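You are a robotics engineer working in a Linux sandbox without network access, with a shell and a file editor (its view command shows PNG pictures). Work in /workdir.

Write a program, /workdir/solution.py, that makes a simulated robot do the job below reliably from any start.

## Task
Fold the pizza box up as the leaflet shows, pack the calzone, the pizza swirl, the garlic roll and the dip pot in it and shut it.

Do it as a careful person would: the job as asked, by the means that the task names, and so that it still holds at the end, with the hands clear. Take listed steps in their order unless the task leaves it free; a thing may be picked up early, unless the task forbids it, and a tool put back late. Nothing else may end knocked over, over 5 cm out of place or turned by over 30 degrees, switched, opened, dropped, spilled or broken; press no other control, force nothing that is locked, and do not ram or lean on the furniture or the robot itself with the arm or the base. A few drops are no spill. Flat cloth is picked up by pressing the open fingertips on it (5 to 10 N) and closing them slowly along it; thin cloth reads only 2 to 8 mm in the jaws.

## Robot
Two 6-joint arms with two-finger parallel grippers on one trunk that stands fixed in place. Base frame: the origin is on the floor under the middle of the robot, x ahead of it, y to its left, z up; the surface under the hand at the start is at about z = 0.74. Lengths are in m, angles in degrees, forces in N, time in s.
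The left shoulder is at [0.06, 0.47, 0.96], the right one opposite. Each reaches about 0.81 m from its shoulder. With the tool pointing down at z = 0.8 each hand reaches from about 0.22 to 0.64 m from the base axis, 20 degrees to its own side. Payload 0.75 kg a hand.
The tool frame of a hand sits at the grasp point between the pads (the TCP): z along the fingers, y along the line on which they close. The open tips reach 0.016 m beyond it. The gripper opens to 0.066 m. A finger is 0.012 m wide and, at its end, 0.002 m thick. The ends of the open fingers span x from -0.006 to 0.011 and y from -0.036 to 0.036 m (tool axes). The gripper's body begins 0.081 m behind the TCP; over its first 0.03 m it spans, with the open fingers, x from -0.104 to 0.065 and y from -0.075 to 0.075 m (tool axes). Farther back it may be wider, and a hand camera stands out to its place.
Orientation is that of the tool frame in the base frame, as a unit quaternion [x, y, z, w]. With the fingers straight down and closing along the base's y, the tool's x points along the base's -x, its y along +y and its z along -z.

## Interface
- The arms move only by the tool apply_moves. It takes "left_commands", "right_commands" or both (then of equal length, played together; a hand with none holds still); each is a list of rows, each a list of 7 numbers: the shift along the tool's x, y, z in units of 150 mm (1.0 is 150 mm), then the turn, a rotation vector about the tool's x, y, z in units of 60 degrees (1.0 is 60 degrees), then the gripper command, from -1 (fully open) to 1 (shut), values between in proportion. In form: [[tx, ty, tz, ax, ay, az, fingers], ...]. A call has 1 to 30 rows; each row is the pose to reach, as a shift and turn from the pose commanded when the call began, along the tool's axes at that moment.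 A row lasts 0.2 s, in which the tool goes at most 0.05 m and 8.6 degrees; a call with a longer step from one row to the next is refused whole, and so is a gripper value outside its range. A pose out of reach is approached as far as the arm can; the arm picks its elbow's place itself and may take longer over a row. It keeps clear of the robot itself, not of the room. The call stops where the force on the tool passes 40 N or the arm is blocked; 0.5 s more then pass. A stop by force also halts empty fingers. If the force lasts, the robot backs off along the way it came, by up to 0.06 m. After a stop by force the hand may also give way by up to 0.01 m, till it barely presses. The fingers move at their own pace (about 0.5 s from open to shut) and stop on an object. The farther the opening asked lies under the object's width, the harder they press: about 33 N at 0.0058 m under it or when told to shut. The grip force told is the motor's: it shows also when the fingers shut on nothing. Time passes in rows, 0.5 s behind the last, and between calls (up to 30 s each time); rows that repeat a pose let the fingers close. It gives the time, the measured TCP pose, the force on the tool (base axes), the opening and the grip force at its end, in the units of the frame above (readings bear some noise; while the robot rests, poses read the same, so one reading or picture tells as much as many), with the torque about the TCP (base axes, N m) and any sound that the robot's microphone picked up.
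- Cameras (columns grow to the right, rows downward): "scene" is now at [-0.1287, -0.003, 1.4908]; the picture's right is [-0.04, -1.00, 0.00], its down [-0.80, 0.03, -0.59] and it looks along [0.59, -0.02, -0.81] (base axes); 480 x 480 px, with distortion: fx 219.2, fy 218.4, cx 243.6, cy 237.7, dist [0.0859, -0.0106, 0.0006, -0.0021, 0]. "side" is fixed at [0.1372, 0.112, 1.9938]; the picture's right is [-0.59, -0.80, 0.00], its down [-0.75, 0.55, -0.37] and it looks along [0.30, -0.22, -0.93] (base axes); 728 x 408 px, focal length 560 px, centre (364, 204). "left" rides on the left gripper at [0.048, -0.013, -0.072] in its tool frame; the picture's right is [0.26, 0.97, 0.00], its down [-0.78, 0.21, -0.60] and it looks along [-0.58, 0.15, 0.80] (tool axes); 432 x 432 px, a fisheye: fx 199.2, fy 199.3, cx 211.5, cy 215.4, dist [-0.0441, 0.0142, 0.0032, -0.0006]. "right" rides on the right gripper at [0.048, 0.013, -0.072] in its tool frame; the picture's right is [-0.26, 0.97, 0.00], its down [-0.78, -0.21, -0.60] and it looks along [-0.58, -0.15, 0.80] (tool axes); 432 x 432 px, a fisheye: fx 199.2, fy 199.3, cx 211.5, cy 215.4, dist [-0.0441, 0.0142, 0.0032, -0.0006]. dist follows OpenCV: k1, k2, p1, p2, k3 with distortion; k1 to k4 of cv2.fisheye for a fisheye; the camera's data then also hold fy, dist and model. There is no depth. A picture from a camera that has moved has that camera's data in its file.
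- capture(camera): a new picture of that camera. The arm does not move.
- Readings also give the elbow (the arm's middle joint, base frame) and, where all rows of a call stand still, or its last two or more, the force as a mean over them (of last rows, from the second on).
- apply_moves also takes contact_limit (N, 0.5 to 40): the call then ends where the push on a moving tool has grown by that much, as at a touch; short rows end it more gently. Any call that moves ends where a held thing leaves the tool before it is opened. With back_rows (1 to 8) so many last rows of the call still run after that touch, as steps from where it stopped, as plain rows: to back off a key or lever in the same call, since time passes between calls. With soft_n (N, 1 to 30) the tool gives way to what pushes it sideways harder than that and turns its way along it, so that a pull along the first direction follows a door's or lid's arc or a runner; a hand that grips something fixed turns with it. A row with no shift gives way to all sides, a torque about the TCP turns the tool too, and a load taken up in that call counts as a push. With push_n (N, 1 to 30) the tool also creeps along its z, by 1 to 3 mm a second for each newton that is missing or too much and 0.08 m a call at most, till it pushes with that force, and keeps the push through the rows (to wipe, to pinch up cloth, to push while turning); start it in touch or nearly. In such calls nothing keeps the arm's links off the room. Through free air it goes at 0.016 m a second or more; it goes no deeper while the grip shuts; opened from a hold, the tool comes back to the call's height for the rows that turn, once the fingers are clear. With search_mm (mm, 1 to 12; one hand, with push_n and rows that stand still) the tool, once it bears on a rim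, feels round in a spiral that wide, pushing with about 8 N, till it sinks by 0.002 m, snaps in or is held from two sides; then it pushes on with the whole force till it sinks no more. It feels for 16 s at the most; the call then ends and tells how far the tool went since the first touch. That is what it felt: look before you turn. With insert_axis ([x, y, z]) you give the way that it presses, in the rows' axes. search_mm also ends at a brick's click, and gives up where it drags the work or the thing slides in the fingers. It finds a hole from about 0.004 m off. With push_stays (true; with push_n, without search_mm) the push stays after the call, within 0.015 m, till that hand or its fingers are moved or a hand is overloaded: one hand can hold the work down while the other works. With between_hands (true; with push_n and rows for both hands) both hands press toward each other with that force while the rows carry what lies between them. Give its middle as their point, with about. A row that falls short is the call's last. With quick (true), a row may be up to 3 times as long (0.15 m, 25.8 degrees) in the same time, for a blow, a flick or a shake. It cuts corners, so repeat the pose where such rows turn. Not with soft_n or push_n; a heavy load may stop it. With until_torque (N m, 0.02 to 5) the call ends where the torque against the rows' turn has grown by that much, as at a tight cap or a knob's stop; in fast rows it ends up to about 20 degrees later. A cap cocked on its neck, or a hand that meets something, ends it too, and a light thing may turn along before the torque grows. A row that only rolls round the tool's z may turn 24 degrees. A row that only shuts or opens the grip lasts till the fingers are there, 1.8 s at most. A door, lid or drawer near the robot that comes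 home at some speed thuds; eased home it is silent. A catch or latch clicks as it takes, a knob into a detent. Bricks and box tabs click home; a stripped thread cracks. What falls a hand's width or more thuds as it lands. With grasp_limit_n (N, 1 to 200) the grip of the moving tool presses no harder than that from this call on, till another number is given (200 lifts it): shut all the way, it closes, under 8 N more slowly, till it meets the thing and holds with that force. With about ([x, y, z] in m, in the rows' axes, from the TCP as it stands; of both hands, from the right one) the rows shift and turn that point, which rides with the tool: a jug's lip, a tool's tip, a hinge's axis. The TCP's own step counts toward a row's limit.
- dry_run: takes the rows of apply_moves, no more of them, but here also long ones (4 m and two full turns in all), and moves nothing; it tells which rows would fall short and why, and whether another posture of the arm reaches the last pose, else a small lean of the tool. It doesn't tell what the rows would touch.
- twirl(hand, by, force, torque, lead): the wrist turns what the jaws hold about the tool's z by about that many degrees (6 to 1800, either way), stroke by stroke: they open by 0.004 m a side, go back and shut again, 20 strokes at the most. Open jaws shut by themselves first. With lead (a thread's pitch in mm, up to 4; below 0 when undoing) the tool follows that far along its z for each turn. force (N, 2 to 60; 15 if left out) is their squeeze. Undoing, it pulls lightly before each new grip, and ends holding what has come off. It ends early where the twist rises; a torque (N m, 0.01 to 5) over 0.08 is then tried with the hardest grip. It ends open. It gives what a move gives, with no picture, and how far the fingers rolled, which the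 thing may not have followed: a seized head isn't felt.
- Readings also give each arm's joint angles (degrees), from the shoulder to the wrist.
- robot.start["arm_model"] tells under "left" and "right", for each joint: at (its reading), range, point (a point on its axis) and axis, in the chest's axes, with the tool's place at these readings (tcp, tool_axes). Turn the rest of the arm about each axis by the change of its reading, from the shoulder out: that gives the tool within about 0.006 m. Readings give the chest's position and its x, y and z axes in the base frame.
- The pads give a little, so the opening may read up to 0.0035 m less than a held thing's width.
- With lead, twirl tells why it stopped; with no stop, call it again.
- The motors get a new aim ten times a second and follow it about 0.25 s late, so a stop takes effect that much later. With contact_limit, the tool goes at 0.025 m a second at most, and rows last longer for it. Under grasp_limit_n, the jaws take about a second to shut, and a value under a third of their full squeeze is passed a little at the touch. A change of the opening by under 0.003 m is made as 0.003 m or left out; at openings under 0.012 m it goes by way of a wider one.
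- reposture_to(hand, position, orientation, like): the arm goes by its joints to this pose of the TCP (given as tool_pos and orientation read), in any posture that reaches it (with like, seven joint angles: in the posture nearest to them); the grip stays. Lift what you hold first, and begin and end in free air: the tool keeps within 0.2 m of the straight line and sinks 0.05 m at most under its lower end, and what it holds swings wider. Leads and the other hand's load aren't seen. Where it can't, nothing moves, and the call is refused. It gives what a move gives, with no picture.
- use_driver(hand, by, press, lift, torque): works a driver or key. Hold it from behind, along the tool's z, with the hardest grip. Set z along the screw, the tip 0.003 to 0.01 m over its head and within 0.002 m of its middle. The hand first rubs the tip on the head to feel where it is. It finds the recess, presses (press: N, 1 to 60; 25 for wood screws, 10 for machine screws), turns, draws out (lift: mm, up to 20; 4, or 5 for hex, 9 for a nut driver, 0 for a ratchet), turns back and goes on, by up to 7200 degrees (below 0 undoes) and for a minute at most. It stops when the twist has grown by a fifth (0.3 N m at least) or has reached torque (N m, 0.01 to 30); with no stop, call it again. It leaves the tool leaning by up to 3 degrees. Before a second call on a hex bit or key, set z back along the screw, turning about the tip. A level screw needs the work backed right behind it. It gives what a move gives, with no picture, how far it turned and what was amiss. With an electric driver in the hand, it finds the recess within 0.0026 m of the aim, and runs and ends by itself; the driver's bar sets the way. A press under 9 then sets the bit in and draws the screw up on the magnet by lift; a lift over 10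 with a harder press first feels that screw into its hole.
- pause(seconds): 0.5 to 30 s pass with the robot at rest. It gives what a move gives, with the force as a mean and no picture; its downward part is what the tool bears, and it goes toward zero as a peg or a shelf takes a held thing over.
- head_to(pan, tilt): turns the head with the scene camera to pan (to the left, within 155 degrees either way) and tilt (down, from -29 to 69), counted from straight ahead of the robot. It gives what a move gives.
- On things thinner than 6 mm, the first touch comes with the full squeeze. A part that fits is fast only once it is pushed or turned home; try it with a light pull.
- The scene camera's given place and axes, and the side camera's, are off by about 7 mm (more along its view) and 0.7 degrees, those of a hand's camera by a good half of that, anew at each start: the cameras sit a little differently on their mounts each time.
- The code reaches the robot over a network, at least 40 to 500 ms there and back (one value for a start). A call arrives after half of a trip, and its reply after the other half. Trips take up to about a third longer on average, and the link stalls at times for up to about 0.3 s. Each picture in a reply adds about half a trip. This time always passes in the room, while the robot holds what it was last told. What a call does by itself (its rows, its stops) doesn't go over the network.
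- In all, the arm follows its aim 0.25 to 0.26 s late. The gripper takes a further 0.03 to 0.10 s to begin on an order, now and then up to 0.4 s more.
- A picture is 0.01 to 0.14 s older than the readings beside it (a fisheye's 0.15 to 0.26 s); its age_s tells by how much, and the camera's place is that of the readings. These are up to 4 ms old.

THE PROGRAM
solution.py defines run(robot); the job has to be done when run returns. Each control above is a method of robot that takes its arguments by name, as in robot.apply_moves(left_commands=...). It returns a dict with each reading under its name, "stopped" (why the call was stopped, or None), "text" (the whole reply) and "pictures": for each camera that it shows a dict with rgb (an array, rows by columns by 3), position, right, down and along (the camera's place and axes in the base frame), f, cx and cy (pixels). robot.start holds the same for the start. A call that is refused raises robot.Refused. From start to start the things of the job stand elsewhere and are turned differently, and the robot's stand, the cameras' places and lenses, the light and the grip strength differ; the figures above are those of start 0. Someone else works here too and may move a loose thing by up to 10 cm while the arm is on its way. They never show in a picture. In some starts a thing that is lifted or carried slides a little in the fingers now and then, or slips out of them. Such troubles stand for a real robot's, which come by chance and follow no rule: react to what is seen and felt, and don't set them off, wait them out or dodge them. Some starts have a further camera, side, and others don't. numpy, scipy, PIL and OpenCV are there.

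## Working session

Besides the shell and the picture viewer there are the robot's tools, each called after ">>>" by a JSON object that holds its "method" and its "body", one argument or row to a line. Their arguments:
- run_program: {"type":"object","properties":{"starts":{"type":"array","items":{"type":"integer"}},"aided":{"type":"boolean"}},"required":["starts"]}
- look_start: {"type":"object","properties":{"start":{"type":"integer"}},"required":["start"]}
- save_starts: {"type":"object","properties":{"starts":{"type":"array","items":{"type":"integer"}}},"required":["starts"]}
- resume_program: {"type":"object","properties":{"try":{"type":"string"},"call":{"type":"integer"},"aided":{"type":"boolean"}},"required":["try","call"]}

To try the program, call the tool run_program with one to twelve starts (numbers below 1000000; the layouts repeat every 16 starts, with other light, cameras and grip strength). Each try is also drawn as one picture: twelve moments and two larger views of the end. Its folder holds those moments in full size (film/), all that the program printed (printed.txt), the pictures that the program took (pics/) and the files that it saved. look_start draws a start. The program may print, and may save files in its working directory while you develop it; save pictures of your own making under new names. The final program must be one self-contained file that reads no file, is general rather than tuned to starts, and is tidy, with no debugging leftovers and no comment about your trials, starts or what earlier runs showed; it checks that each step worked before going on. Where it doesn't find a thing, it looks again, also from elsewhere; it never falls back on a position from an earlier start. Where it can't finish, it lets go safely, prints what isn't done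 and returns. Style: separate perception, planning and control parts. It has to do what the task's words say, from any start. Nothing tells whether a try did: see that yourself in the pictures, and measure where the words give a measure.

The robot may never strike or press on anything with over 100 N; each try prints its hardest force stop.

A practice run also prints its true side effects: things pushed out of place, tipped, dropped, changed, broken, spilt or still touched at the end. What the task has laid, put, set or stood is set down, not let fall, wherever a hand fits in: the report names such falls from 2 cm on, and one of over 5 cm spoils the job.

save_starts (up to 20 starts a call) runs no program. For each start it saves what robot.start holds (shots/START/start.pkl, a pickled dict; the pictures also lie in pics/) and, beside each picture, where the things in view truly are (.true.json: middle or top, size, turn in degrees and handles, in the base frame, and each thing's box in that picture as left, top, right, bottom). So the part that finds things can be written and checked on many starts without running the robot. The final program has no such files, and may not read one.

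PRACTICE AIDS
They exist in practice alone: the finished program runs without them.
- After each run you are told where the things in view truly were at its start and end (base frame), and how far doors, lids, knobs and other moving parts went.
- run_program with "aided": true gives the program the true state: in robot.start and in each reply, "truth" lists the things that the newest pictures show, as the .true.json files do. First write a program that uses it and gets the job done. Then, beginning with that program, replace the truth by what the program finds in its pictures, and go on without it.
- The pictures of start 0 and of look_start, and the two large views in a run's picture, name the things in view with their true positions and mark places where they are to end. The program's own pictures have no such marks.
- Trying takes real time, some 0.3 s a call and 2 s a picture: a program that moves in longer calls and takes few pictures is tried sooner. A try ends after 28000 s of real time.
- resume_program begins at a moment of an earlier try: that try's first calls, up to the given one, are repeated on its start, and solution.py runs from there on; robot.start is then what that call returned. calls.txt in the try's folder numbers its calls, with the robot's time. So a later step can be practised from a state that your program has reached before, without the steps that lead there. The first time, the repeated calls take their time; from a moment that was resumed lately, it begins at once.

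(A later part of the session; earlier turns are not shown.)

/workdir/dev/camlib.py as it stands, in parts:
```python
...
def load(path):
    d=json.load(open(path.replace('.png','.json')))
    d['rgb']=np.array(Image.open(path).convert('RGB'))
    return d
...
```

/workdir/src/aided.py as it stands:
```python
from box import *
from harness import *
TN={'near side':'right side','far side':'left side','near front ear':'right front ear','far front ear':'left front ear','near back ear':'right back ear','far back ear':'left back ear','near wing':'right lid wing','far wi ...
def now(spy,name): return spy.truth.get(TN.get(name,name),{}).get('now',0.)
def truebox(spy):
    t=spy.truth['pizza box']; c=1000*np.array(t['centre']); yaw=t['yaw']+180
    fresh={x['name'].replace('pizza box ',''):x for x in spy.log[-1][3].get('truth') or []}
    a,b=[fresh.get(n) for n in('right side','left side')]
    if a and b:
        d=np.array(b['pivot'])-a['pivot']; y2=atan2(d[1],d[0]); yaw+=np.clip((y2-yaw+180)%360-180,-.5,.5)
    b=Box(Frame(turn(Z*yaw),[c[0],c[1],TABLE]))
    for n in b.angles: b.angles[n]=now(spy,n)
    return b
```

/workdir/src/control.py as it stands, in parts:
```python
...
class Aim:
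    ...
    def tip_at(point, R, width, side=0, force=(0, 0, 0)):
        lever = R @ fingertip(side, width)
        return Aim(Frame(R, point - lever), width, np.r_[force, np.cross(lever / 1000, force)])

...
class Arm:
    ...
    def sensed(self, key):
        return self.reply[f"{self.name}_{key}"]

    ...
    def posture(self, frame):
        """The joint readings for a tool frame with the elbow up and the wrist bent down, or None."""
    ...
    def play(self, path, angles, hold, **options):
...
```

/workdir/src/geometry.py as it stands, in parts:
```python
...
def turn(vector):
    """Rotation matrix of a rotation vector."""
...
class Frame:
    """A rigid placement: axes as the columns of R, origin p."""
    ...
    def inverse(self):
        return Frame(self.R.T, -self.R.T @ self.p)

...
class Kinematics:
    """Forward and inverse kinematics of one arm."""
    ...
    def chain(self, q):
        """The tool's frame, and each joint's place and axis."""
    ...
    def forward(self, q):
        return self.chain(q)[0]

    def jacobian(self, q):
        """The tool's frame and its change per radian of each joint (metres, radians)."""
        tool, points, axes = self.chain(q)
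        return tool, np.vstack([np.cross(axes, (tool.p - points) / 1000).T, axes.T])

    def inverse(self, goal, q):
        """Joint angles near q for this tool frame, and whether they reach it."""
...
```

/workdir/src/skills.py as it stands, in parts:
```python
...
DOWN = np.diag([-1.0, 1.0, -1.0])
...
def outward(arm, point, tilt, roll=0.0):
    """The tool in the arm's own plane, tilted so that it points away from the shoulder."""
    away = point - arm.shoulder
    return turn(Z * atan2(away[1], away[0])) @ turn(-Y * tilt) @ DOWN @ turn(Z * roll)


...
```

View /tmp/m.png

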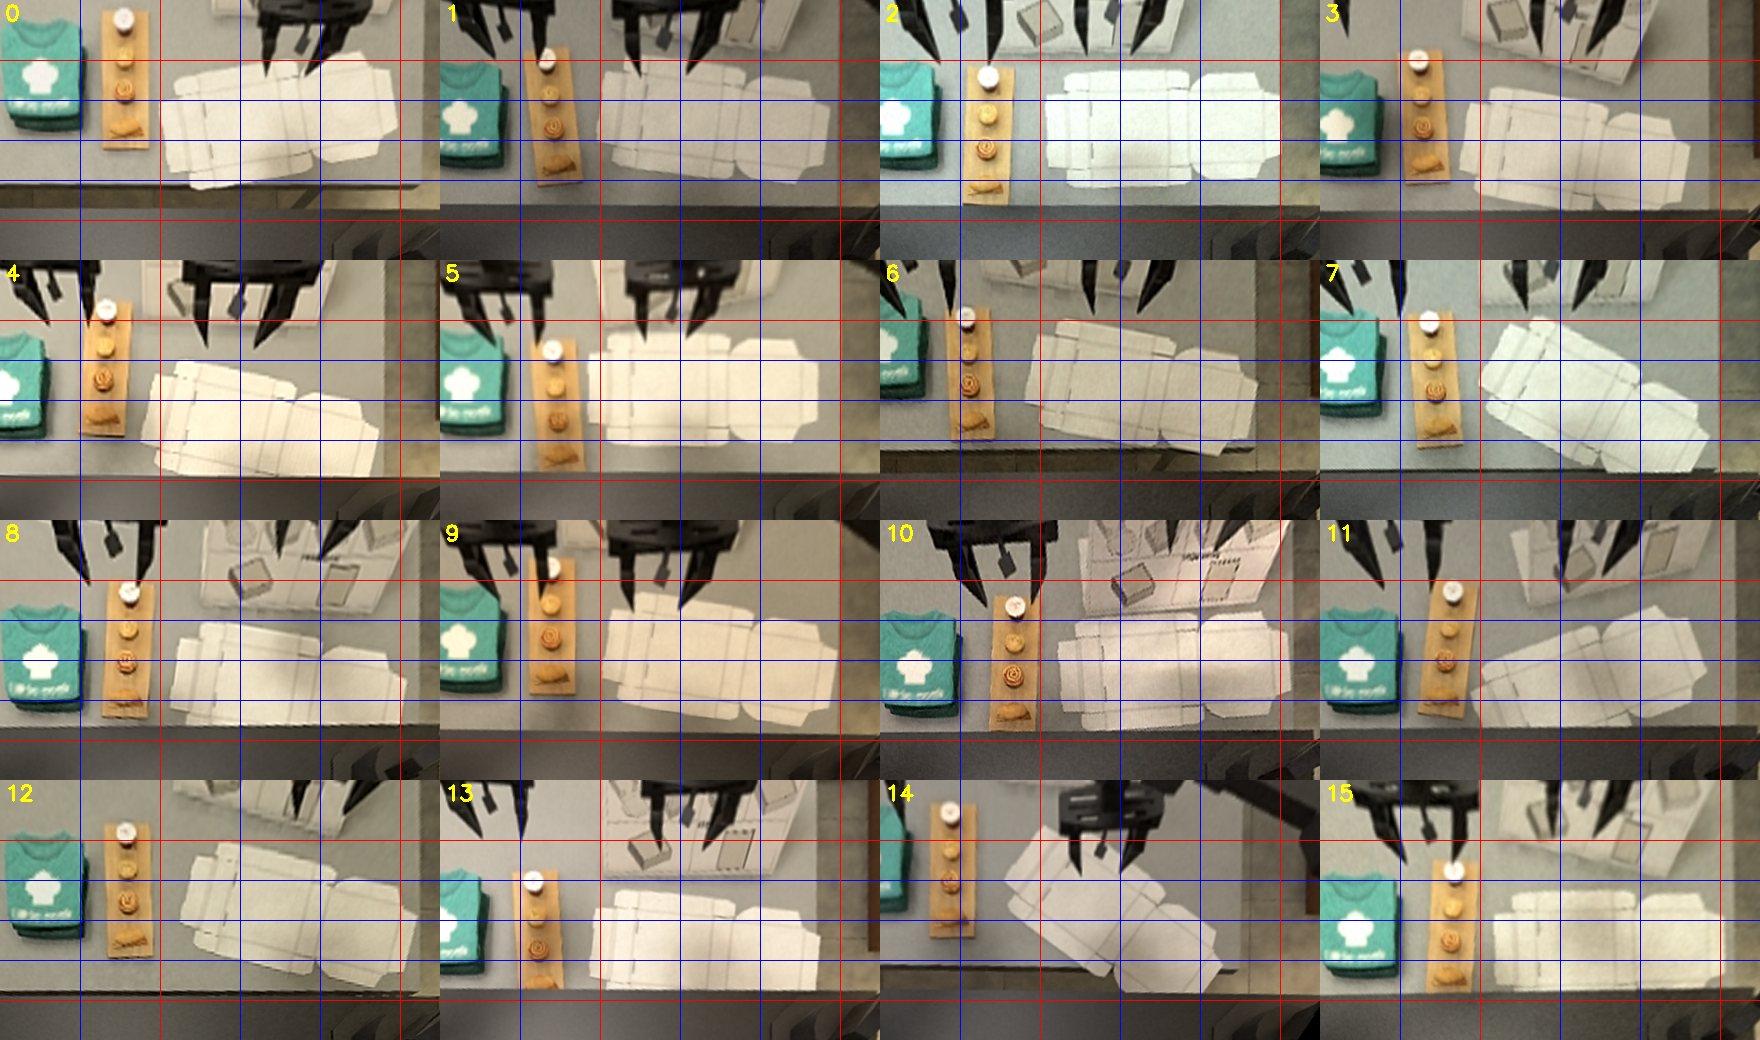

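```bash
cd /workdir; cat > /tmp/fr.py <<'E'
import sys,glob,pickle; sys.path.insert(0,'/workdir/src')
from control import *
np.set_printoptions(precision=2,suppress=True,linewidth=200)
st=pickle.load(open('/workdir/shots/9/start.pkl','rb'))
print([k for k in st if k!='pictures']); print(st['text'][:1500]); print(st['arm_model']['left'])
log=pickle.load(open('/workdir/runs/015_start9/log.pkl','rb'))
print(type(log),len(log),log[3][:2] if isinstance(log[3],tuple) else log[3].keys())
log=pickle.load(open('/workdir/runs/048_start9/log.pkl','rb'))
print(log[20][3]['text'])
E
python3 /tmp/fr.py; sed -n 1,60p dev/lib.py | grep -n "log" 
```

```text
['stopped', 'text', 'clock', 'left_tool_pos', 'left_orientation', 'left_ft_force', 'left_torque', 'left_grip_width', 'left_finger_force', 'left_joint angles', 'left_elbow', 'right_tool_pos', 'right_orientation', 'right_ft_force', 'right_torque', 'right_grip_width', 'right_finger_force', 'right_joint angles', 'right_elbow', 'chest position', 'chest axes', 'head pan, tilt', 'arm_model']
clock: 0.0
left_tool_pos: [0.3287, 0.1302, 1.0044]
left_orientation: [0.003, 1.0, 0.008, -0.006]
left_ft_force: [0.0, -0.2, -0.4]
left_torque: [0.02, -0.02, -0.02]
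left_grip_width: 0.066
left_finger_force: 0.0
left_joint angles: [51.6, 15.7, 0.0, 79.7, 0.0, 85.8, 51.3]
left_elbow: [0.146, 0.361, 1.2328]
right_tool_pos: [0.2758, -0.0842, 1.05]
right_orientation: [-0.002, 1.0, -0.009, -0.004]
right_ft_force: [1.0, -0.6, 0.2]
right_torque: [-0.04, 0.05, 0.02]
right_grip_width: 0.066
right_finger_force: 0.1
right_joint angles: [60.8, 17.6, 0.0, 68.3, -0.1, 95.4, 60.6]
right_elbow: [0.1321, -0.3409, 1.228]
chest position: [0.0002, 0.0001, 0.9599]
chest axes: [[1.0, -0.0002, 0.0], [0.0002, 1.0, 0.0], [0.0, 0.0, 1.0]]
head pan, tilt: [-7.4, 45.6]
{'at': [51.63, 15.7, 0.0, 79.74, 0.02, 85.76, 51.34], 'range': [[-175.0, 175.0], [-104.0, 70.0], [0.0, 0.0], [2.0, 178.0], [-175.0, 175.0], [-105.0, 126.0], [-175.0, 175.0]], 'point': [[0.06, 0.47, -0.048], [0.06, 0.47, 0.0], [0.06, 0.47, 0.0], [0.146, 0.3614, 0.2727], [0.2696, 0.2053, 0.2537], [0.3314, 0.1272, 0.2442], [0.33, 0.1289, 0.1395]], 'axis': [[0.0, 0.0, -1.0], [0.784, 0.6207, 0.0], [0.0, 0.0, 0.0], [0.784, 0.6207, 0.0], [-0.6179, 0.7805, 0.0948], [0.784, 0.6207, -0.0003], [0.0132, -0.0162, 0.9998]], 'slides': [False, False, False, False, False, False, False], 'tcp': [0.3288, 0.1305, 0.0445], 'tool_axes': [[-0.9999, 0.0042, 0.0125], [0.0044, 0.9999, 0.0162], [-0.0124, 0.0162, -0.9998]]}
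<class 'list'> 78 dict_keys(['kind', 'r', 'cp', 'cR', 'goal', 'hands'])
clock: 1515.2
left_tool_pos: [0.2926, -0.0153, 0.9146]
left_orientation: [0.01, 0.997, -0.069, 0.012]
left_ft_force: [-5.6, 12.2, -1.5]
left_torque: [-0.13, 0.02, -0.07]
left_grip_width: 0.0619
left_finger_force: 0.0
left_joint angles: [63.5, 34.2, 0.0, 67.8, 2.5, 70.4, 61.6]
left_elbow: [0.1572, 0.275, 1.1752]
right_tool_pos: [0.3357, -0.1267, 0.8352]
right_orientation: [-0.003, 0.889, 0.457, -0.029]
right_ft_force: [-4.3, -3.3, 5.1]
right_torque: [0.03, 0.12, 0.11]
right_grip_width: 0.0
right_finger_force: 23.2
right_joint angles: [32.3, 25.1, 0.0, 123.2, 92.0, 45.8, -46.5]
right_elbow: [0.213, -0.3731, 1.2061]
left joints allow a turn about the tool's z of: [230.0, -110.0]
chest position: [0.0002, 0.0001, 0.9599]
chest axes: [[1.0, 0.0, 0.0], [0.0, 1.0, 0.0], [0.0, 0.0, 1.0]]
head pan, tilt: [-7.4, 45.6]
stops so far: 2, the hardest at 45 N
9:    d=b[0]-a[0]; w=logR(b[1]@a[1].T)
39:        return [list(s.cR.T@(p-s.cp)/0.15)+list(np.degrees(logR(s.cR.T@R))/60)+[G(w)] for p,R,w in poses]
45:    def err(s): return s.goal[0]-s.p, logR(s.goal[1]@s.R.T)
48:        s.r=robot; s.last=robot.start; s.log=[]; s.truth={}; s.t0=time.time()
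55:        s.log.append(dict(kind=kind,r=r,cp={h:a.cp for h,a in s.arm.items()},cR={h:a.cR for h,a in s.arm.items()},goal={h:a.goal for h,a in s.arm.items()},**kw))
56:    def save(s): pickle.dump(s.log,open('log.pkl','wb')); print('wall',round(time.time()-s.t0))
```

```bash
cd /workdir; cat > /tmp/fr.py <<'E'
import sys,glob,pickle; sys.path.insert(0,'/workdir/src')
from control import *
import matplotlib; matplotlib.use('Agg'); import matplotlib.pyplot as plt
np.set_printoptions(precision=2,suppress=True,linewidth=200)
def gravity(k,q):
    t,P,A=k.chain(q); P=P/1000; p=t.p/1000
    pts=[((P[1]+P[2])/2,0.8,1),((P[2]+P[4])/2,0.7,2),(P[4]+0.45*(p-P[4])-0.01*t.R[:,0],0.9,5)]
    g=np.zeros(6)
    for c,m,last in pts:
        for i in range(last+1): g[i]+=A[i]@np.cross(c-P[i],[0,0,-9.81*m])
    return g
fig,ax=plt.subplots(4,6,figsize=(18,11))
for n,(s,h) in enumerate([(9,'right'),(9,'left'),(3,'right'),(3,'left')]):
    st=pickle.load(open(f'/workdir/shots/{s}/start.pkl','rb'))
    k=Kinematics(st['arm_model'][h],Frame(p=1000*np.array(st['chest position'])))
    log=pickle.load(open(f'/workdir/runs/015_start{s}/log.pkl','rb')); qp=None; D=[]
    for e in log:
        if h not in e['hands'] or e['kind']=='capture': continue
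        r=e['r']; f=Frame(Rotation.from_quat(r[h+'_orientation']).as_matrix(),1000*np.array(r[h+'_tool_pos']))
        q=k.inverse(f,np.array(r[h+'_joint angles'])[Kinematics.JOINTS])[0]; qc=k.inverse(Frame(e['cR'][h],1000*e['cp'][h]),q)[0]
        w=np.r_[r[h+'_ft_force'],r[h+'_torque']]; tau=k.jacobian(q)[1].T@w
        if qp is not None: D.append((qc-q,q-qp,gravity(k,q),tau))
        qp=q
    E,dq,G,T=map(np.array,zip(*D))
    for j in range(6):
        ax[n,j].scatter(G[:,j] if j else dq[:,j],E[:,j],c=np.where(dq[:,j]>0,'r','b')); ax[n,j].grid(); ax[n,j].set_title(f'{s} {h} j{j} k={np.polyfit(np.radians(E[:,j]),T[:,j],1).round(2)}',fontsize=9)
plt.tight_layout(); plt.savefig('/tmp/m.png',dpi=75)
E
python3 /tmp/fr.py
```

```text
Traceback (most recent call last):
  File "/tmp/fr.py", line 3, in <module>
    import matplotlib; matplotlib.use('Agg'); import matplotlib.pyplot as plt
    ^^^^^^^^^^^^^^^^^
ModuleNotFoundError: No module named 'matplotlib'
```

View /tmp/m.png

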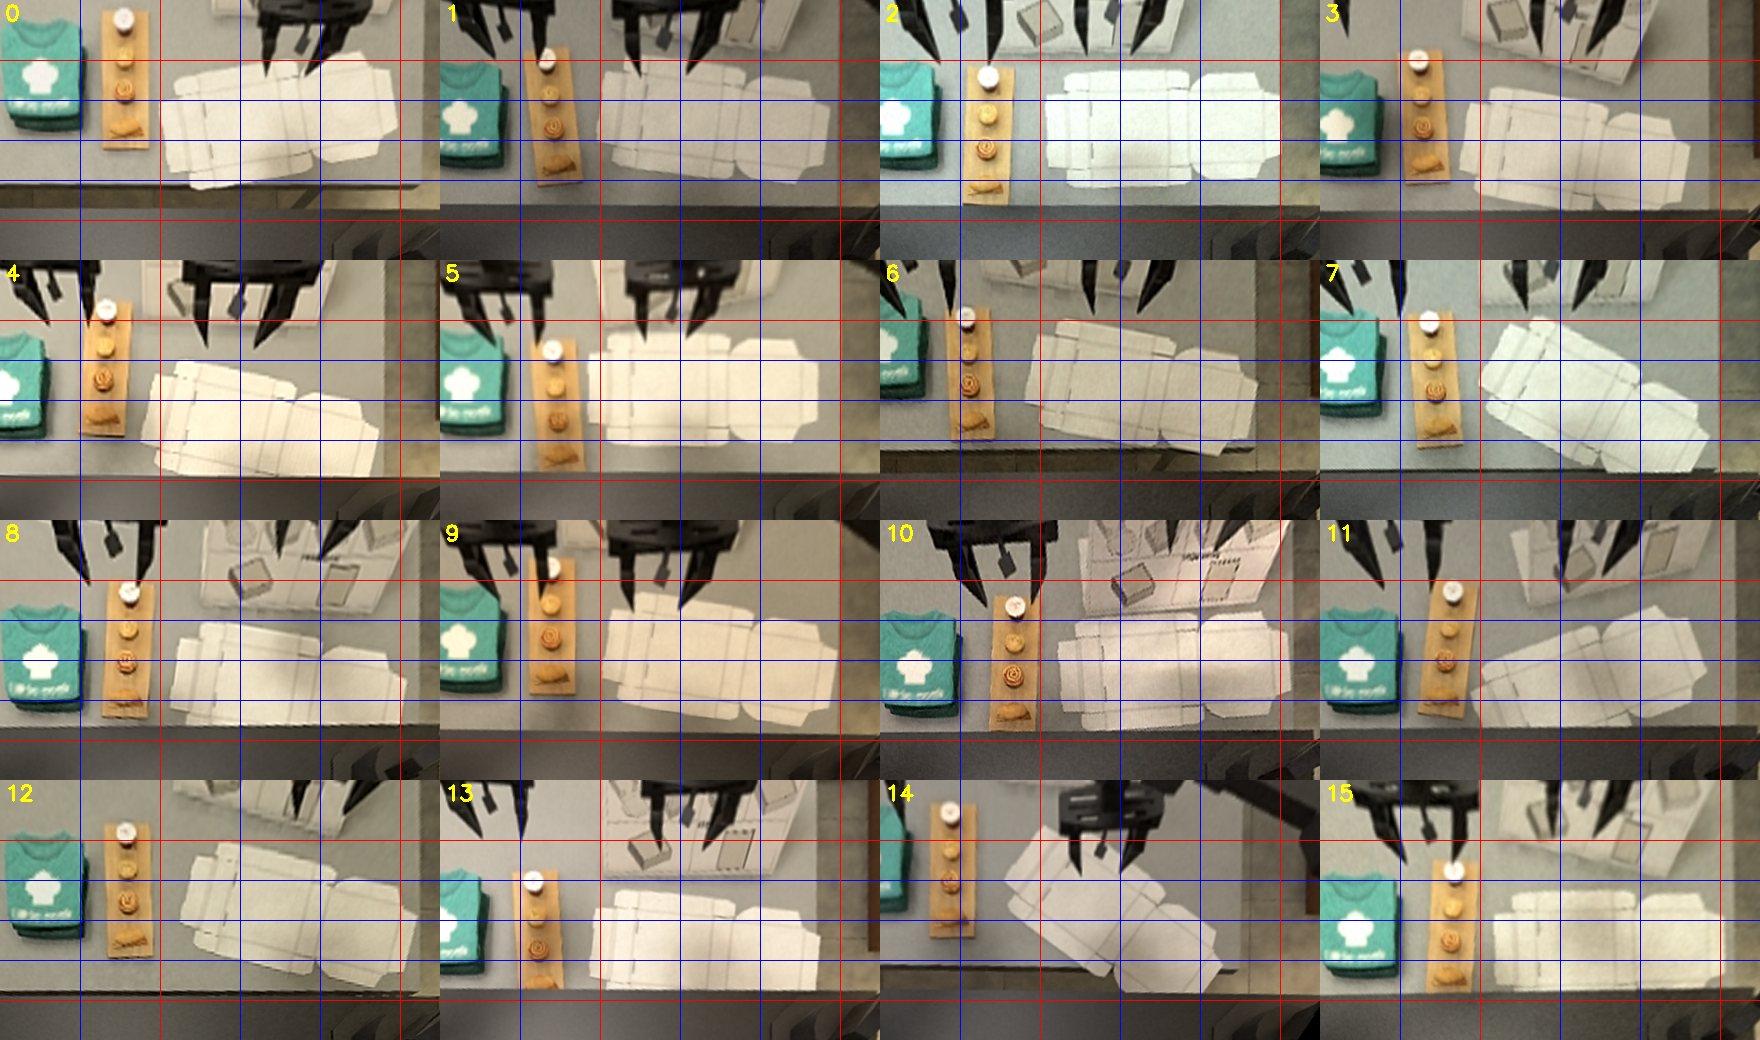

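```bash
cd /workdir; python3 - <<'E'
s=open('/tmp/fr.py').read()
s=s.replace("import matplotlib; matplotlib.use('Agg'); import matplotlib.pyplot as plt\n","").replace("fig,ax=plt.subplots(4,6,figsize=(18,11))\n","")
s=s[:s.index("    for j in range(6):")]+'''    for j in range(6):
        ok=np.abs(dq[:,j])>2; sg=np.sign(dq[ok,j]); g=G[ok,j]; e=E[ok,j]
        A=np.c_[sg,g,sg*np.abs(g)] if j in(1,2,3,4) else np.c_[sg]
        x=np.linalg.lstsq(A,e,rcond=None)[0]; B=np.c_[sg,np.ones_like(sg)]; y=np.linalg.lstsq(B,e,rcond=None)[0]
        print(s,h,j,'n',ok.sum(),'g',np.round([g.min(),g.max()],1),'fit',x,'rms %.2f'%np.std(e-A@x),'const',y,'rms %.2f'%np.std(e-B@y),'k',np.polyfit(np.radians(E[:,j]),T[:,j],1))
'''
open('/tmp/fr.py','w').write(s)
E
python3 /tmp/fr.py
```

```text
Traceback (most recent call last):
  File "/tmp/fr.py", line 16, in <module>
    if h not in e['hands'] or e['kind']=='capture': continue
                ~^^^^^^^^^
KeyError: 'hands'
```

```bash
cd /workdir; sed -i "s/e\['hands'\]/e.get('hands',())/" /tmp/fr.py; python3 /tmp/fr.py
```

```text
9 right 0 n 22 g [0. 0.] fit [0.13] rms 0.22 const [ 0.13 -0.04] rms 0.22 k [-42.77   0.02]
9 right 1 n 19 g [2.9 8.5] fit [-0.45 -0.04  0.16] rms 0.38 const [ 0.43 -0.06] rms 0.43 k [-13.87   0.13]
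9 right 2 n 21 g [2.4 3.7] fit [-0.34 -0.03  0.24] rms 0.22 const [ 0.41 -0.12] rms 0.23 k [-275.78   -0.08]
9 right 3 n 20 g [-0.2  0.2] fit [-0.93  4.   11.72] rms 0.64 const [ 0. -1.] rms 0.47 k [-4.73 -0.05]
9 right 4 n 21 g [-0.4  0.4] fit [-0.17 -0.49  0.45] rms 0.27 const [-0.05  0.  ] rms 0.31 k [1.11 0.32]
9 right 5 n 22 g [-0.  0.] fit [0.04] rms 0.47 const [-0.01  0.56] rms 0.46 k [-1.75  0.01]
9 left 0 n 13 g [0. 0.] fit [0.19] rms 0.11 const [0.16 0.08] rms 0.11 k [-137.28    0.43]
9 left 1 n 12 g [7.3 9.8] fit [ 2.13 -0.04 -0.18] rms 0.32 const [ 0.49 -0.45] rms 0.34 k [-37.06   0.51]
9 left 2 n 14 g [3.5 4.1] fit [ 0.53  0.09 -0.08] rms 0.36 const [0.2  0.35] rms 0.36 k [-109.77    1.86]
9 left 3 n 15 g [-0.4  0.2] fit [ 0.07 -0.59  1.58] rms 0.66 const [0.2  0.52] rms 0.62 k [-1.66 -0.  ]
9 left 4 n 15 g [0.2 0.6] fit [-0.57 -0.96  1.66] rms 0.28 const [ 0.14 -0.5 ] rms 0.28 k [5.72 1.31]
9 left 5 n 15 g [-0.1  0. ] fit [0.5] rms 0.65 const [ 0.47 -0.45] rms 0.65 k [-2.91 -0.01]
3 right 0 n 22 g [0. 0.] fit [0.15] rms 0.16 const [0.15 0.01] rms 0.16 k [-90.69   0.02]
3 right 1 n 20 g [2.8 9.1] fit [ 0.34 -0.02  0.01] rms 0.44 const [ 0.41 -0.05] rms 0.45 k [-9.91  0.34]
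3 right 2 n 22 g [2.4 3.7] fit [ 2.05 -0.04 -0.58] rms 0.44 const [0.28 0.  ] rms 0.48 k [-180.07    0.5 ]
3 right 3 n 19 g [-0.3  0.3] fit [-0.12  3.84  5.81] rms 0.58 const [ 0.09 -0.67] rms 0.56 k [-8.92 -0.1 ]
3 right 4 n 22 g [-0.4  0.4] fit [-0.16  0.21  0.01] rms 0.25 const [-0.16  0.04] rms 0.25 k [-185.44    0.37]
3 right 5 n 22 g [-0.  0.] fit [0.19] rms 0.60 const [0.16 0.37] rms 0.60 k [-5.89  0.05]
3 left 0 n 13 g [0. 0.] fit [0.19] rms 0.16 const [0.18 0.09] rms 0.16 k [-108.65    0.29]
3 left 1 n 11 g [ 6.5 10.2] fit [ 2.37 -0.08 -0.2 ] rms 0.26 const [ 0.56 -0.8 ] rms 0.33 k [0.26 0.86]
3 left 2 n 13 g [3.4 4.2] fit [ 9.36 -0.07 -2.41] rms 0.42 const [0.21 0.15] rms 0.58 k [-115.58    0.94]
3 left 3 n 11 g [-0.4  0.2] fit [-0.48  2.    7.62] rms 0.50 const [0.15 1.06] rms 0.27 k [-5.   0.1]
3 left 4 n 13 g [0.2 0.6] fit [ 0.25 -0.72 -0.96] rms 0.17 const [-0.07 -0.21] rms 0.23 k [-188.58   -0.3 ]
3 left 5 n 15 g [-0.  0.] fit [0.5] rms 0.31 const [ 0.41 -0.42] rms 0.30 k [-6.92 -0.04]
```

```bash
cd /workdir; cat > solution.py <<'E'
import sys; sys.path.insert(0,'/workdir/src')
from steps import *
def run(robot):
    spy=Spy(robot); out=[]; rng=np.random.default_rng(0)
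    A={h:Arm(spy,h) for h in('left','right')}
    for h,a in A.items():
        a.lag*=0; s=1 if h=='left' else -1
        a.fly(Aim.tip_at(np.array([350,s*480,1020]),DOWN,66))
    for h,a in A.items():
        s=1 if h=='left' else -1
        for r,z,tilt,side in [(260,900,0,0),(350,880,10,30),(450,880,0,0),(540,880,0,0),(620,880,25,0),(400,900,0,-45),(330,900,-30,0),(520,900,45,10)]:
            p=np.array([60+r*cos(40),s*(470-r*sin(40)),z]); R=outward(a,p,tilt)@turn(X*side)
            aim=Aim.tip_at(p,R,66)
            if a.posture(aim.frame) is None: print('no',r); continue
            a.fly(aim); q=a.wanted.copy()
            for sg in (1,-1):
                for n in (1,6):
                    qs=[q-sg*3]*3+[q-sg*3*(1-(k+1)/n) for k in range(n)]
                    a.play([Aim(a.kin.forward(x),66) for x in qs],qs,1)
                    e=q-a.joints; w=np.r_[a.sensed('ft_force'),a.sensed('torque')]
                    e2=None
                    if n==6:
                        a.reply=spy.pause(seconds=5); e2=q-a.joints
                    out.append((h,q,sg,n,e,e2,w))
        a.fly(Aim.tip_at(np.array([350,s*480,1020]),DOWN,66))
    pickle.dump((robot.start['arm_model'],out),open('fr.pkl','wb')); print('wall',time.time()-spy.t0)
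E
```

```text
(no output)
```

>>> {"method": "run_program", "body": {
  "starts": [9,3,13,0],
  "aided": true
}}

```text
start 9: the program ran to its end; ended at 388 s after 116 calls; force stops 0; side effects: none; picture: runs/049_start9/film.png
truly, at the start (base frame, m): pizza box middle [0.403, -0.21, 0.741], turned 172.0 degrees; calzone middle [0.349, 0.12, 0.762], turned -84.0 degrees; pizza box inside top [0.403, -0.211, 0.743], turned 172.0 degrees; pizza swirl middle [0.429, 0.12, 0.76], turned -50.0 degrees; garlic roll middle [0.509, 0.121, 0.762], turned -90.0 degrees; dip pot middle [0.587, 0.122, 0.762], turned -80.0 degrees; cooling board middle [0.469, 0.121, 0.745], turned -90.0 degrees; folded class t-shirt middle [0.426, 0.323, 0.791], turned -90.0 degrees; pizza box right front ear middle [0.307, -0.072, 0.741], turned to -0.0 degrees (shut 90.0, open 0.0); folded class t-shirt middle [0.428, 0.33, 0.771], turned -89.0 degrees; pizza box right side middle [0.289, -0.193, 0.741], turned to 0.0 degrees (shut 90.0, open 0.0); pizza box inner wall middle [0.429, -0.036, 0.741], turned to 0.0 degrees (shut 90.0, open 0.0); folded class t-shirt middle [0.416, 0.324, 0.75], turned -91.0 degrees; pizza box wall top middle [0.425, -0.063, 0.741], turned to -0.0 degrees (shut 90.0, open 0.0); pizza box front wall middle [0.421, -0.09, 0.741], turned to -0.0 degrees (shut 90.0, open 0.0); pizza box right back ear middle [0.272, -0.312, 0.741], turned to 0.0 degrees (shut 90.0, open 0.0)
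truly, at the end (base frame, m): pizza box middle [0.403, -0.21, 0.741], turned 172.0 degrees; calzone middle [0.349, 0.12, 0.762], turned -84.0 degrees; pizza box inside top [0.403, -0.211, 0.743], turned 172.0 degrees; pizza swirl middle [0.429, 0.12, 0.76], turned -50.0 degrees; garlic roll middle [0.509, 0.121, 0.762], turned -90.0 degrees; dip pot middle [0.587, 0.122, 0.762], turned -80.0 degrees; pizza box lid middle [0.369, -0.443, 0.741], turned to 0.0 degrees (shut 90.0, open 0.0); pizza box lid flap middle [0.353, -0.553, 0.741], turned to 0.0 degrees (shut 90.0, open 0.0); folded class t-shirt middle [0.426, 0.323, 0.791], turned -90.0 degrees; pizza box right lid wing middle [0.264, -0.431, 0.741], turned to 0.0 degrees (shut 90.0, open 0.0); folded class t-shirt middle [0.428, 0.33, 0.771], turned -89.0 degrees; pizza box left lid wing middle [0.474, -0.462, 0.741], turned to 0.0 degrees (shut 90.0, open 0.0); pizza box back wall middle [0.386, -0.329, 0.741], turned to -0.0 degrees (shut 90.0, open 0.0); folded class t-shirt middle [0.416, 0.324, 0.75], turned -91.0 degrees; pizza box right back ear middle [0.272, -0.312, 0.741], turned to 0.0 degrees (shut 90.0, open 0.0); pizza box left back ear middle [0.5, -0.345, 0.741], turned to 0.0 degrees (shut 90.0, open 0.0)
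truly, parts that move: pizza box right front ear turns from 90 (shut) to 0 (open) degrees: -0 at the start, -0 to -0 on the way, -0 at the end; pizza box right side turns from 90 (shut) to 0 (open) degrees: 0 at the start, 0 to 0 on the way, 0 at the end; pizza box inner wall turns from 90 (shut) to 0 (open) degrees: 0 at the start, 0 to 0 on the way, 0 at the end; pizza box wall top turns from 90 (shut) to 0 (open) degrees: -0 at the start, -0 to -0 on the way, -0 at the end; pizza box front wall turns from 90 (shut) to 0 (open) degrees: -0 at the start, -0 to -0 on the way, -0 at the end; pizza box right back ear turns from 90 (shut) to 0 (open) degrees: 0 at the start, 0 to 0 on the way, 0 at the end; pizza box left front ear turns from 90 (shut) to 0 (open) degrees: -0 at the start, -0 to -0 on the way, -0 at the end; pizza box lid turns from 90 (shut) to 0 (open) degrees: 0 at the start, 0 to 0 on the way, 0 at the end
wall 116.66967368125916

start 3: the program ran to its end; ended at 391 s after 116 calls; force stops 0; side effects: none; picture: runs/049_start3/film.png
truly, at the start (base frame, m): pizza box middle [0.374, -0.164, 0.741], turned 170.0 degrees; calzone middle [0.332, 0.126, 0.762], turned -81.0 degrees; pizza box inside top [0.374, -0.166, 0.743], turned 170.0 degrees; pizza swirl middle [0.412, 0.13, 0.76], turned -47.0 degrees; garlic roll middle [0.492, 0.135, 0.762], turned -87.0 degrees; dip pot middle [0.57, 0.139, 0.762], turned -77.0 degrees; folded class t-shirt middle [0.426, 0.323, 0.791], turned -90.0 degrees; folded class t-shirt middle [0.428, 0.33, 0.771], turned -89.0 degrees; folded class t-shirt middle [0.416, 0.324, 0.75], turned -91.0 degrees; cooling board middle [0.452, 0.133, 0.745], turned -87.0 degrees; pizza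 box right side middle [0.26, -0.144, 0.741], turned to 0.0 degrees (shut 90.0, open 0.0); pizza box front wall middle [0.395, -0.045, 0.741], turned to -0.0 degrees (shut 90.0, open 0.0); pizza box right front ear middle [0.281, -0.024, 0.741], turned to -0.0 degrees (shut 90.0, open 0.0); pizza box wall top middle [0.399, -0.018, 0.741], turned to -0.0 degrees (shut 90.0, open 0.0); pizza box inner wall middle [0.404, 0.009, 0.741], turned to 0.0 degrees (shut 90.0, open 0.0); pizza box back wall middle [0.353, -0.283, 0.741], turned to -0.0 degrees (shut 90.0, open 0.0)
truly, at the end (base frame, m): pizza box middle [0.374, -0.164, 0.741], turned 170.0 degrees; calzone middle [0.332, 0.126, 0.762], turned -81.0 degrees; pizza box inside top [0.374, -0.166, 0.743], turned 170.0 degrees; pizza swirl middle [0.412, 0.13, 0.76], turned -47.0 degrees; garlic roll middle [0.492, 0.135, 0.762], turned -87.0 degrees; dip pot middle [0.57, 0.139, 0.762], turned -77.0 degrees; pizza box lid flap middle [0.315, -0.506, 0.741], turned to 0.0 degrees (shut 90.0, open 0.0); pizza box lid middle [0.334, -0.397, 0.741], turned to 0.0 degrees (shut 90.0, open 0.0); folded class t-shirt middle [0.426, 0.323, 0.791], turned -90.0 degrees; pizza box left lid wing middle [0.437, -0.418, 0.741], turned to 0.0 degrees (shut 90.0, open 0.0); folded class t-shirt middle [0.428, 0.33, 0.771], turned -89.0 degrees; pizza box right lid wing middle [0.229, -0.382, 0.741], turned to 0.0 degrees (shut 90.0, open 0.0); folded class t-shirt middle [0.416, 0.324, 0.75], turned -91.0 degrees; pizza box back wall middle [0.353, -0.283, 0.741], turned to -0.0 degrees (shut 90.0, open 0.0); pizza box left back ear middle [0.467, -0.302, 0.741], turned to 0.0 degrees (shut 90.0, open 0.0); pizza box right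 back ear middle [0.24, -0.263, 0.741], turned to 0.0 degrees (shut 90.0, open 0.0)
truly, parts that move: pizza box right side turns from 90 (shut) to 0 (open) degrees: 0 at the start, 0 to 0 on the way, 0 at the end; pizza box front wall turns from 90 (shut) to 0 (open) degrees: -0 at the start, -0 to -0 on the way, -0 at the end; pizza box right front ear turns from 90 (shut) to 0 (open) degrees: -0 at the start, -0 to -0 on the way, -0 at the end; pizza box wall top turns from 90 (shut) to 0 (open) degrees: -0 at the start, -0 to -0 on the way, -0 at the end; pizza box inner wall turns from 90 (shut) to 0 (open) degrees: 0 at the start, 0 to 0 on the way, 0 at the end; pizza box back wall turns from 90 (shut) to 0 (open) degrees: -0 at the start, -0 to -0 on the way, -0 at the end; pizza box right back ear turns from 90 (shut) to 0 (open) degrees: 0 at the start, 0 to 0 on the way, 0 at the end; pizza box lid flap turns from 90 (shut) to 0 (open) degrees: 0 at the start, 0 to 0 on the way, 0 at the end
wall 125.95523881912231

start 13: the program ran to its end; ended at 392 s after 116 calls; force stops 0; side effects: none; picture: runs/049_start13/film.png
truly, at the start (base frame, m): pizza box middle [0.322, -0.173, 0.741], turned 175.0 degrees; calzone middle [0.228, 0.151, 0.762], turned -81.0 degrees; pizza box inside top [0.322, -0.175, 0.743], turned 175.0 degrees; pizza swirl middle [0.307, 0.155, 0.76], turned -47.0 degrees; garlic roll middle [0.387, 0.16, 0.762], turned -87.0 degrees; dip pot middle [0.465, 0.165, 0.762], turned -77.0 degrees; cooling board middle [0.347, 0.158, 0.745], turned -87.0 degrees; folded class t-shirt middle [0.376, 0.373, 0.791], turned -90.0 degrees; pizza box front wall middle [0.333, -0.053, 0.741], turned to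 -0.0 degrees (shut 90.0, open 0.0); pizza box wall top middle [0.336, -0.025, 0.741], turned to -0.0 degrees (shut 90.0, open 0.0); folded class t-shirt middle [0.378, 0.38, 0.771], turned -89.0 degrees; pizza box inner wall middle [0.338, 0.001, 0.741], turned to 0.0 degrees (shut 90.0, open 0.0); pizza box left side middle [0.437, -0.184, 0.741], turned to 0.0 degrees (shut 90.0, open 0.0); pizza box right side middle [0.207, -0.162, 0.741], turned to 0.0 degrees (shut 90.0, open 0.0); folded class t-shirt middle [0.366, 0.374, 0.75], turned -91.0 degrees; pizza box left front ear middle [0.448, -0.062, 0.741], turned to -0.0 degrees (shut 90.0, open 0.0)
truly, at the end (base frame, m): pizza box middle [0.322, -0.173, 0.741], turned 175.0 degrees; calzone middle [0.228, 0.151, 0.762], turned -81.0 degrees; pizza box inside top [0.322, -0.175, 0.743], turned 175.0 degrees; pizza swirl middle [0.307, 0.155, 0.76], turned -47.0 degrees; garlic roll middle [0.387, 0.16, 0.762], turned -87.0 degrees; dip pot middle [0.465, 0.165, 0.762], turned -77.0 degrees; folded class t-shirt middle [0.376, 0.373, 0.791], turned -90.0 degrees; folded class t-shirt middle [0.378, 0.38, 0.771], turned -89.0 degrees; pizza box lid flap middle [0.29, -0.519, 0.741], turned to 0.0 degrees (shut 90.0, open 0.0); pizza box left lid wing middle [0.405, -0.421, 0.741], turned to 0.0 degrees (shut 90.0, open 0.0); pizza box lid middle [0.3, -0.408, 0.741], turned to 0.0 degrees (shut 90.0, open 0.0); folded class t-shirt middle [0.366, 0.374, 0.75], turned -91.0 degrees; pizza box right lid wing middle [0.194, -0.402, 0.741], turned to 0.0 degrees (shut 90.0, open 0.0); pizza box back wall middle [0.311, -0.293, 0.741], turned to -0.0 degrees (shut 90.0, open 0.0); pizza box left back ear middle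 [0.426, -0.303, 0.741], turned to 0.0 degrees (shut 90.0, open 0.0); pizza box right back ear middle [0.196, -0.282, 0.741], turned to 0.0 degrees (shut 90.0, open 0.0)
truly, parts that move: pizza box front wall turns from 90 (shut) to 0 (open) degrees: -0 at the start, -0 to -0 on the way, -0 at the end; pizza box wall top turns from 90 (shut) to 0 (open) degrees: -0 at the start, -0 to -0 on the way, -0 at the end; pizza box inner wall turns from 90 (shut) to 0 (open) degrees: 0 at the start, 0 to 0 on the way, 0 at the end; pizza box left side turns from 90 (shut) to 0 (open) degrees: 0 at the start, 0 to 0 on the way, 0 at the end; pizza box right side turns from 90 (shut) to 0 (open) degrees: 0 at the start, 0 to 0 on the way, 0 at the end; pizza box left front ear turns from 90 (shut) to 0 (open) degrees: -0 at the start, -0 to -0 on the way, -0 at the end; pizza box right front ear turns from 90 (shut) to 0 (open) degrees: -0 at the start, -0 to -0 on the way, -0 at the end; pizza box lid flap turns from 90 (shut) to 0 (open) degrees: 0 at the start, 0 to 0 on the way, 0 at the end
wall 123.28693962097168

start 0: the program ran to its end; ended at 400 s after 109 calls; force stops 0; side effects: none; picture: runs/049_start0/film.png
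truly, at the start (base frame, m): pizza box middle [0.423, -0.202, 0.741], turned -170.0 degrees; calzone middle [0.406, 0.088, 0.762], turned -84.0 degrees; pizza box inside top [0.424, -0.204, 0.743], turned -170.0 degrees; pizza swirl middle [0.486, 0.088, 0.76], turned -50.0 degrees; garlic roll middle [0.566, 0.088, 0.762], turned -90.0 degrees; dip pot middle [0.644, 0.089, 0.762], turned -80.0 degrees; pizza box right side middle [0.309, -0.221, 0.741], turned to 0.0 degrees (shut 90.0, open 0.0); pizza box right back ear middle [0.33, -0.34, 0.741], turned to 0.0 degrees (shut 90.0, open 0.0); pizza box right front ear middle [0.289, -0.101, 0.741], turned to -0.0 degrees (shut 90.0, open 0.0); pizza box back wall middle [0.444, -0.321, 0.741], turned to -0.0 degrees (shut 90.0, open 0.0); pizza box front wall middle [0.403, -0.083, 0.741], turned to -0.0 degrees (shut 90.0, open 0.0); pizza box wall top middle [0.399, -0.056, 0.741], turned to -0.0 degrees (shut 90.0, open 0.0); pizza box left side middle [0.538, -0.183, 0.741], turned to 0.0 degrees (shut 90.0, open 0.0); pizza box inner wall middle [0.394, -0.03, 0.741], turned to 0.0 degrees (shut 90.0, open 0.0); pizza box left back ear middle [0.557, -0.302, 0.741], turned to 0.0 degrees (shut 90.0, open 0.0); pizza box left front ear middle [0.517, -0.062, 0.741], turned to -0.0 degrees (shut 90.0, open 0.0)
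truly, at the end (base frame, m): pizza box middle [0.423, -0.202, 0.741], turned -170.0 degrees; calzone middle [0.406, 0.088, 0.762], turned -84.0 degrees; pizza box inside top [0.424, -0.204, 0.743], turned -170.0 degrees; pizza swirl middle [0.486, 0.088, 0.76], turned -50.0 degrees; garlic roll middle [0.566, 0.088, 0.762], turned -90.0 degrees; dip pot middle [0.644, 0.089, 0.762], turned -80.0 degrees; pizza box right lid wing middle [0.359, -0.456, 0.741], turned to 0.0 degrees (shut 90.0, open 0.0); pizza box lid middle [0.463, -0.435, 0.741], turned to 0.0 degrees (shut 90.0, open 0.0); pizza box right back ear middle [0.33, -0.34, 0.741], turned to 0.0 degrees (shut 90.0, open 0.0); pizza box lid flap middle [0.481, -0.545, 0.741], turned to 0.0 degrees (shut 90.0, open 0.0); pizza box back wall middle [0.444, -0.321, 0.741], turned to -0.0 degrees (shut 90.0, open 0.0); folded class t-shirt middle [0.526, 0.273, 0.791], turned -90.0 degrees; pizza box left lid wing middle [0.568, -0.421, 0.741], turned to 0.0 degrees (shut 90.0, open 0.0); folded class t-shirt middle [0.528, 0.28, 0.771], turned -89.0 degrees; folded class t-shirt middle [0.516, 0.274, 0.75], turned -91.0 degrees; pizza box right side middle [0.309, -0.221, 0.741], turned to 0.0 degrees (shut 90.0, open 0.0)
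truly, parts that move: pizza box right side turns from 90 (shut) to 0 (open) degrees: 0 at the start, 0 to 0 on the way, 0 at the end; pizza box right back ear turns from 90 (shut) to 0 (open) degrees: 0 at the start, 0 to 0 on the way, 0 at the end; pizza box right front ear turns from 90 (shut) to 0 (open) degrees: -0 at the start, -0 to -0 on the way, -0 at the end; pizza box back wall turns from 90 (shut) to 0 (open) degrees: -0 at the start, -0 to -0 on the way, -0 at the end; pizza box front wall turns from 90 (shut) to 0 (open) degrees: -0 at the start, -0 to -0 on the way, -0 at the end; pizza box wall top turns from 90 (shut) to 0 (open) degrees: -0 at the start, -0 to -0 on the way, -0 at the end; pizza box left side turns from 90 (shut) to 0 (open) degrees: 0 at the start, 0 to 0 on the way, 0 at the end; pizza box inner wall turns from 90 (shut) to 0 (open) degrees: 0 at the start, 0 to 0 on the way, 0 at the end
no 400
wall 122.01205396652222
```

```bash
cd /workdir; cat > /tmp/fr.py <<'E'
import sys,glob,pickle; sys.path.insert(0,'/workdir/src')
from control import *
np.set_printoptions(precision=2,suppress=True,linewidth=200)
def gravity(k,q):
    t,P,A=k.chain(q); P=P/1000; p=t.p/1000
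    pts=[((P[1]+P[2])/2,0.8,1),((P[2]+P[4])/2,0.7,2),(P[4]+0.45*(p-P[4])-0.01*t.R[:,0],0.9,5)]
    g=np.zeros(6)
    for c,m,last in pts:
        for i in range(last+1): g[i]+=A[i]@np.cross(c-P[i],[0,0,-9.81*m])
    return g
for j in range(6):
  for s in (9,3,13,0):
    am,out=pickle.load(open(f'/workdir/runs/049_start{s}/fr.pkl','rb'))
    for h in('left','right'):
        k=Kinematics(am[h],Frame(p=[0,0,960])); D=[o for o in out if o[0]==h]
        G=np.array([gravity(k,o[1])[j] for o in D]); sg=np.array([o[2] for o in D]); n=np.array([o[3] for o in D]); e=np.array([o[4][j] for o in D])
        ok=n==6; e2=np.array([o[5][j] for o in D if o[3]==6])
        if h=='right' and s in(13,0) : continue
        if j in(1,2,4):
            A=np.c_[sg,sg*np.abs(G),G]
        else: A=np.c_[sg,np.ones_like(G)]
        x=np.linalg.lstsq(A[ok],e[ok],rcond=None)[0]; y=np.linalg.lstsq(A[~ok],e[~ok],rcond=None)[0]; z=np.linalg.lstsq(A[ok],e2,rcond=None)[0]
        print(j,s,h[0],'g',np.round([G.min(),G.max()],1),'slow',x.round(3),'rms %.2f'%np.std(e[ok]-A[ok]@x),'fast',y,'rms %.2f'%np.std(e[~ok]-A[~ok]@y),'5s',z)
E
python3 /tmp/fr.py
```

```text
0 9 l g [0. 0.] slow [0.27 0.05] rms 0.08 fast [0.22 0.1 ] rms 0.10 5s [0.22 0.05]
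0 9 r g [0. 0.] slow [0.21 0.03] rms 0.11 fast [0.12 0.02] rms 0.13 5s [0.16 0.01]
0 3 l g [0. 0.] slow [ 0.32 -0.03] rms 0.10 fast [ 0.21 -0.04] rms 0.23 5s [ 0.27 -0.03]
0 3 r g [0. 0.] slow [0.23 0.04] rms 0.11 fast [0.09 0.01] rms 0.14 5s [0.18 0.03]
0 13 l g [0. 0.] slow [0.3  0.04] rms 0.11 fast [0.15 0.06] rms 0.15 5s [0.24 0.05]
0 0 l g [0. 0.] slow [0.22 0.05] rms 0.09 fast [0.13 0.02] rms 0.12 5s [0.19 0.04]
1 9 l g [3.3 8.7] slow [-0.02  0.1  -0.04] rms 0.22 fast [-0.05  0.11 -0.04] rms 0.21 5s [-0.    0.08 -0.04]
1 9 r g [3.3 8.7] slow [ 0.32  0.06 -0.06] rms 0.21 fast [ 0.22  0.07 -0.06] rms 0.22 5s [ 0.2   0.06 -0.05]
1 3 l g [3.3 8.7] slow [-0.11  0.12 -0.04] rms 0.26 fast [ 0.04  0.09 -0.04] rms 0.25 5s [-0.05  0.09 -0.04]
1 3 r g [3.3 8.7] slow [ 0.14  0.09 -0.05] rms 0.27 fast [ 0.18  0.1  -0.05] rms 0.24 5s [ 0.11  0.08 -0.05]
1 13 l g [3.3 8.7] slow [ 0.17  0.08 -0.04] rms 0.24 fast [ 0.27  0.07 -0.05] rms 0.31 5s [ 0.11  0.08 -0.03]
1 0 l g [3.3 8.7] slow [ 0.17  0.07 -0.14] rms 0.17 fast [ 0.09  0.08 -0.14] rms 0.13 5s [ 0.    0.08 -0.14]
2 9 l g [3. 4.] slow [ 1.09 -0.23 -0.  ] rms 0.22 fast [0.29 0.02 0.01] rms 0.27 5s [ 0.73 -0.16 -0.  ]
2 9 r g [3. 4.] slow [0.08 0.07 0.04] rms 0.22 fast [ 0.94 -0.16  0.03] rms 0.16 5s [0.15 0.02 0.05]
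2 3 l g [3. 4.] slow [ 0.51 -0.04  0.01] rms 0.28 fast [-0.22  0.2  -0.  ] rms 0.32 5s [-0.09  0.09  0.03]
2 3 r g [3. 4.] slow [ 1.01 -0.21  0.02] rms 0.29 fast [ 1.23 -0.31  0.02] rms 0.27 5s [ 0.83 -0.21  0.03]
2 13 l g [3. 4.] slow [ 0.65 -0.1  -0.  ] rms 0.19 fast [ 1.49 -0.38  0.06] rms 0.39 5s [ 0.91 -0.22 -0.  ]
2 0 l g [3. 4.] slow [ 0.82 -0.11 -0.08] rms 0.20 fast [ 0.09  0.1  -0.1 ] rms 0.14 5s [ 0.98 -0.22 -0.07]
3 9 l g [-0.3  0.5] slow [ 0.2 -0.3] rms 0.29 fast [ 0.18 -0.39] rms 0.25 5s [ 0.18 -0.29]
3 9 r g [-0.5  0.3] slow [ 0.1  -0.55] rms 0.45 fast [ 0.18 -0.5 ] rms 0.27 5s [ 0.15 -0.58]
3 3 l g [-0.3  0.5] slow [0.06 0.35] rms 0.24 fast [0.1  0.45] rms 0.36 5s [-0.01  0.33]
3 3 r g [-0.5  0.3] slow [ 0.23 -0.28] rms 0.22 fast [ 0.2  -0.18] rms 0.24 5s [ 0.22 -0.27]
3 13 l g [-0.3  0.5] slow [ 0.06 -0.07] rms 0.28 fast [0.15 0.02] rms 0.17 5s [ 0.   -0.01]
3 0 l g [-0.3 -0. ] slow [0.15 1.24] rms 0.24 fast [0.17 1.3 ] rms 0.36 5s [0.07 1.24]
4 9 l g [-0.3  0.4] slow [-0.01  0.76 -0.14] rms 0.19 fast [ 0.03  0.71 -0.67] rms 0.22 5s [ 0.05  0.21 -0.05]
4 9 r g [-0.3  0.4] slow [ 0.17 -0.12 -0.69] rms 0.17 fast [ 0.26 -0.56 -0.35] rms 0.20 5s [ 0.07  0.11 -0.69]
4 3 l g [-0.3  0.4] slow [ 0.03  0.5  -0.64] rms 0.23 fast [ 0.08  0.01 -0.4 ] rms 0.28 5s [ 0.08  0.12 -0.62]
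4 3 r g [-0.3  0.4] slow [ 0.04  0.98 -0.43] rms 0.26 fast [0.14 0.49 0.05] rms 0.24 5s [ 0.04  1.   -0.43]
4 13 l g [-0.3  0.4] slow [ 0.09  0.32 -0.32] rms 0.22 fast [ 0.18  0.2  -0.7 ] rms 0.34 5s [ 0.07  0.33 -0.35]
4 0 l g [-0.3  0.4] slow [ 0.13 -0.19 -0.36] rms 0.28 fast [ 0.07  0.2  -0.24] rms 0.15 5s [ 0.07  0.14 -0.46]
5 9 l g [-0.1  0. ] slow [0.18 0.02] rms 0.28 fast [0.28 0.21] rms 0.30 5s [0.12 0.03]
5 9 r g [-0.   0.1] slow [0.17 0.23] rms 0.38 fast [0.1  0.17] rms 0.33 5s [0.06 0.22]
5 3 l g [-0.1  0. ] slow [ 0.32 -0.25] rms 0.24 fast [ 0.23 -0.35] rms 0.32 5s [ 0.34 -0.2 ]
5 3 r g [-0.   0.1] slow [0.28 0.21] rms 0.27 fast [0.24 0.05] rms 0.29 5s [0.25 0.21]
5 13 l g [-0.1  0. ] slow [0.29 0.12] rms 0.20 fast [ 0.16 -0.01] rms 0.28 5s [0.29 0.1 ]
5 0 l g [-0.  0.] slow [ 0.18 -0.43] rms 0.27 fast [ 0.11 -0.59] rms 0.36 5s [ 0.17 -0.39]
```

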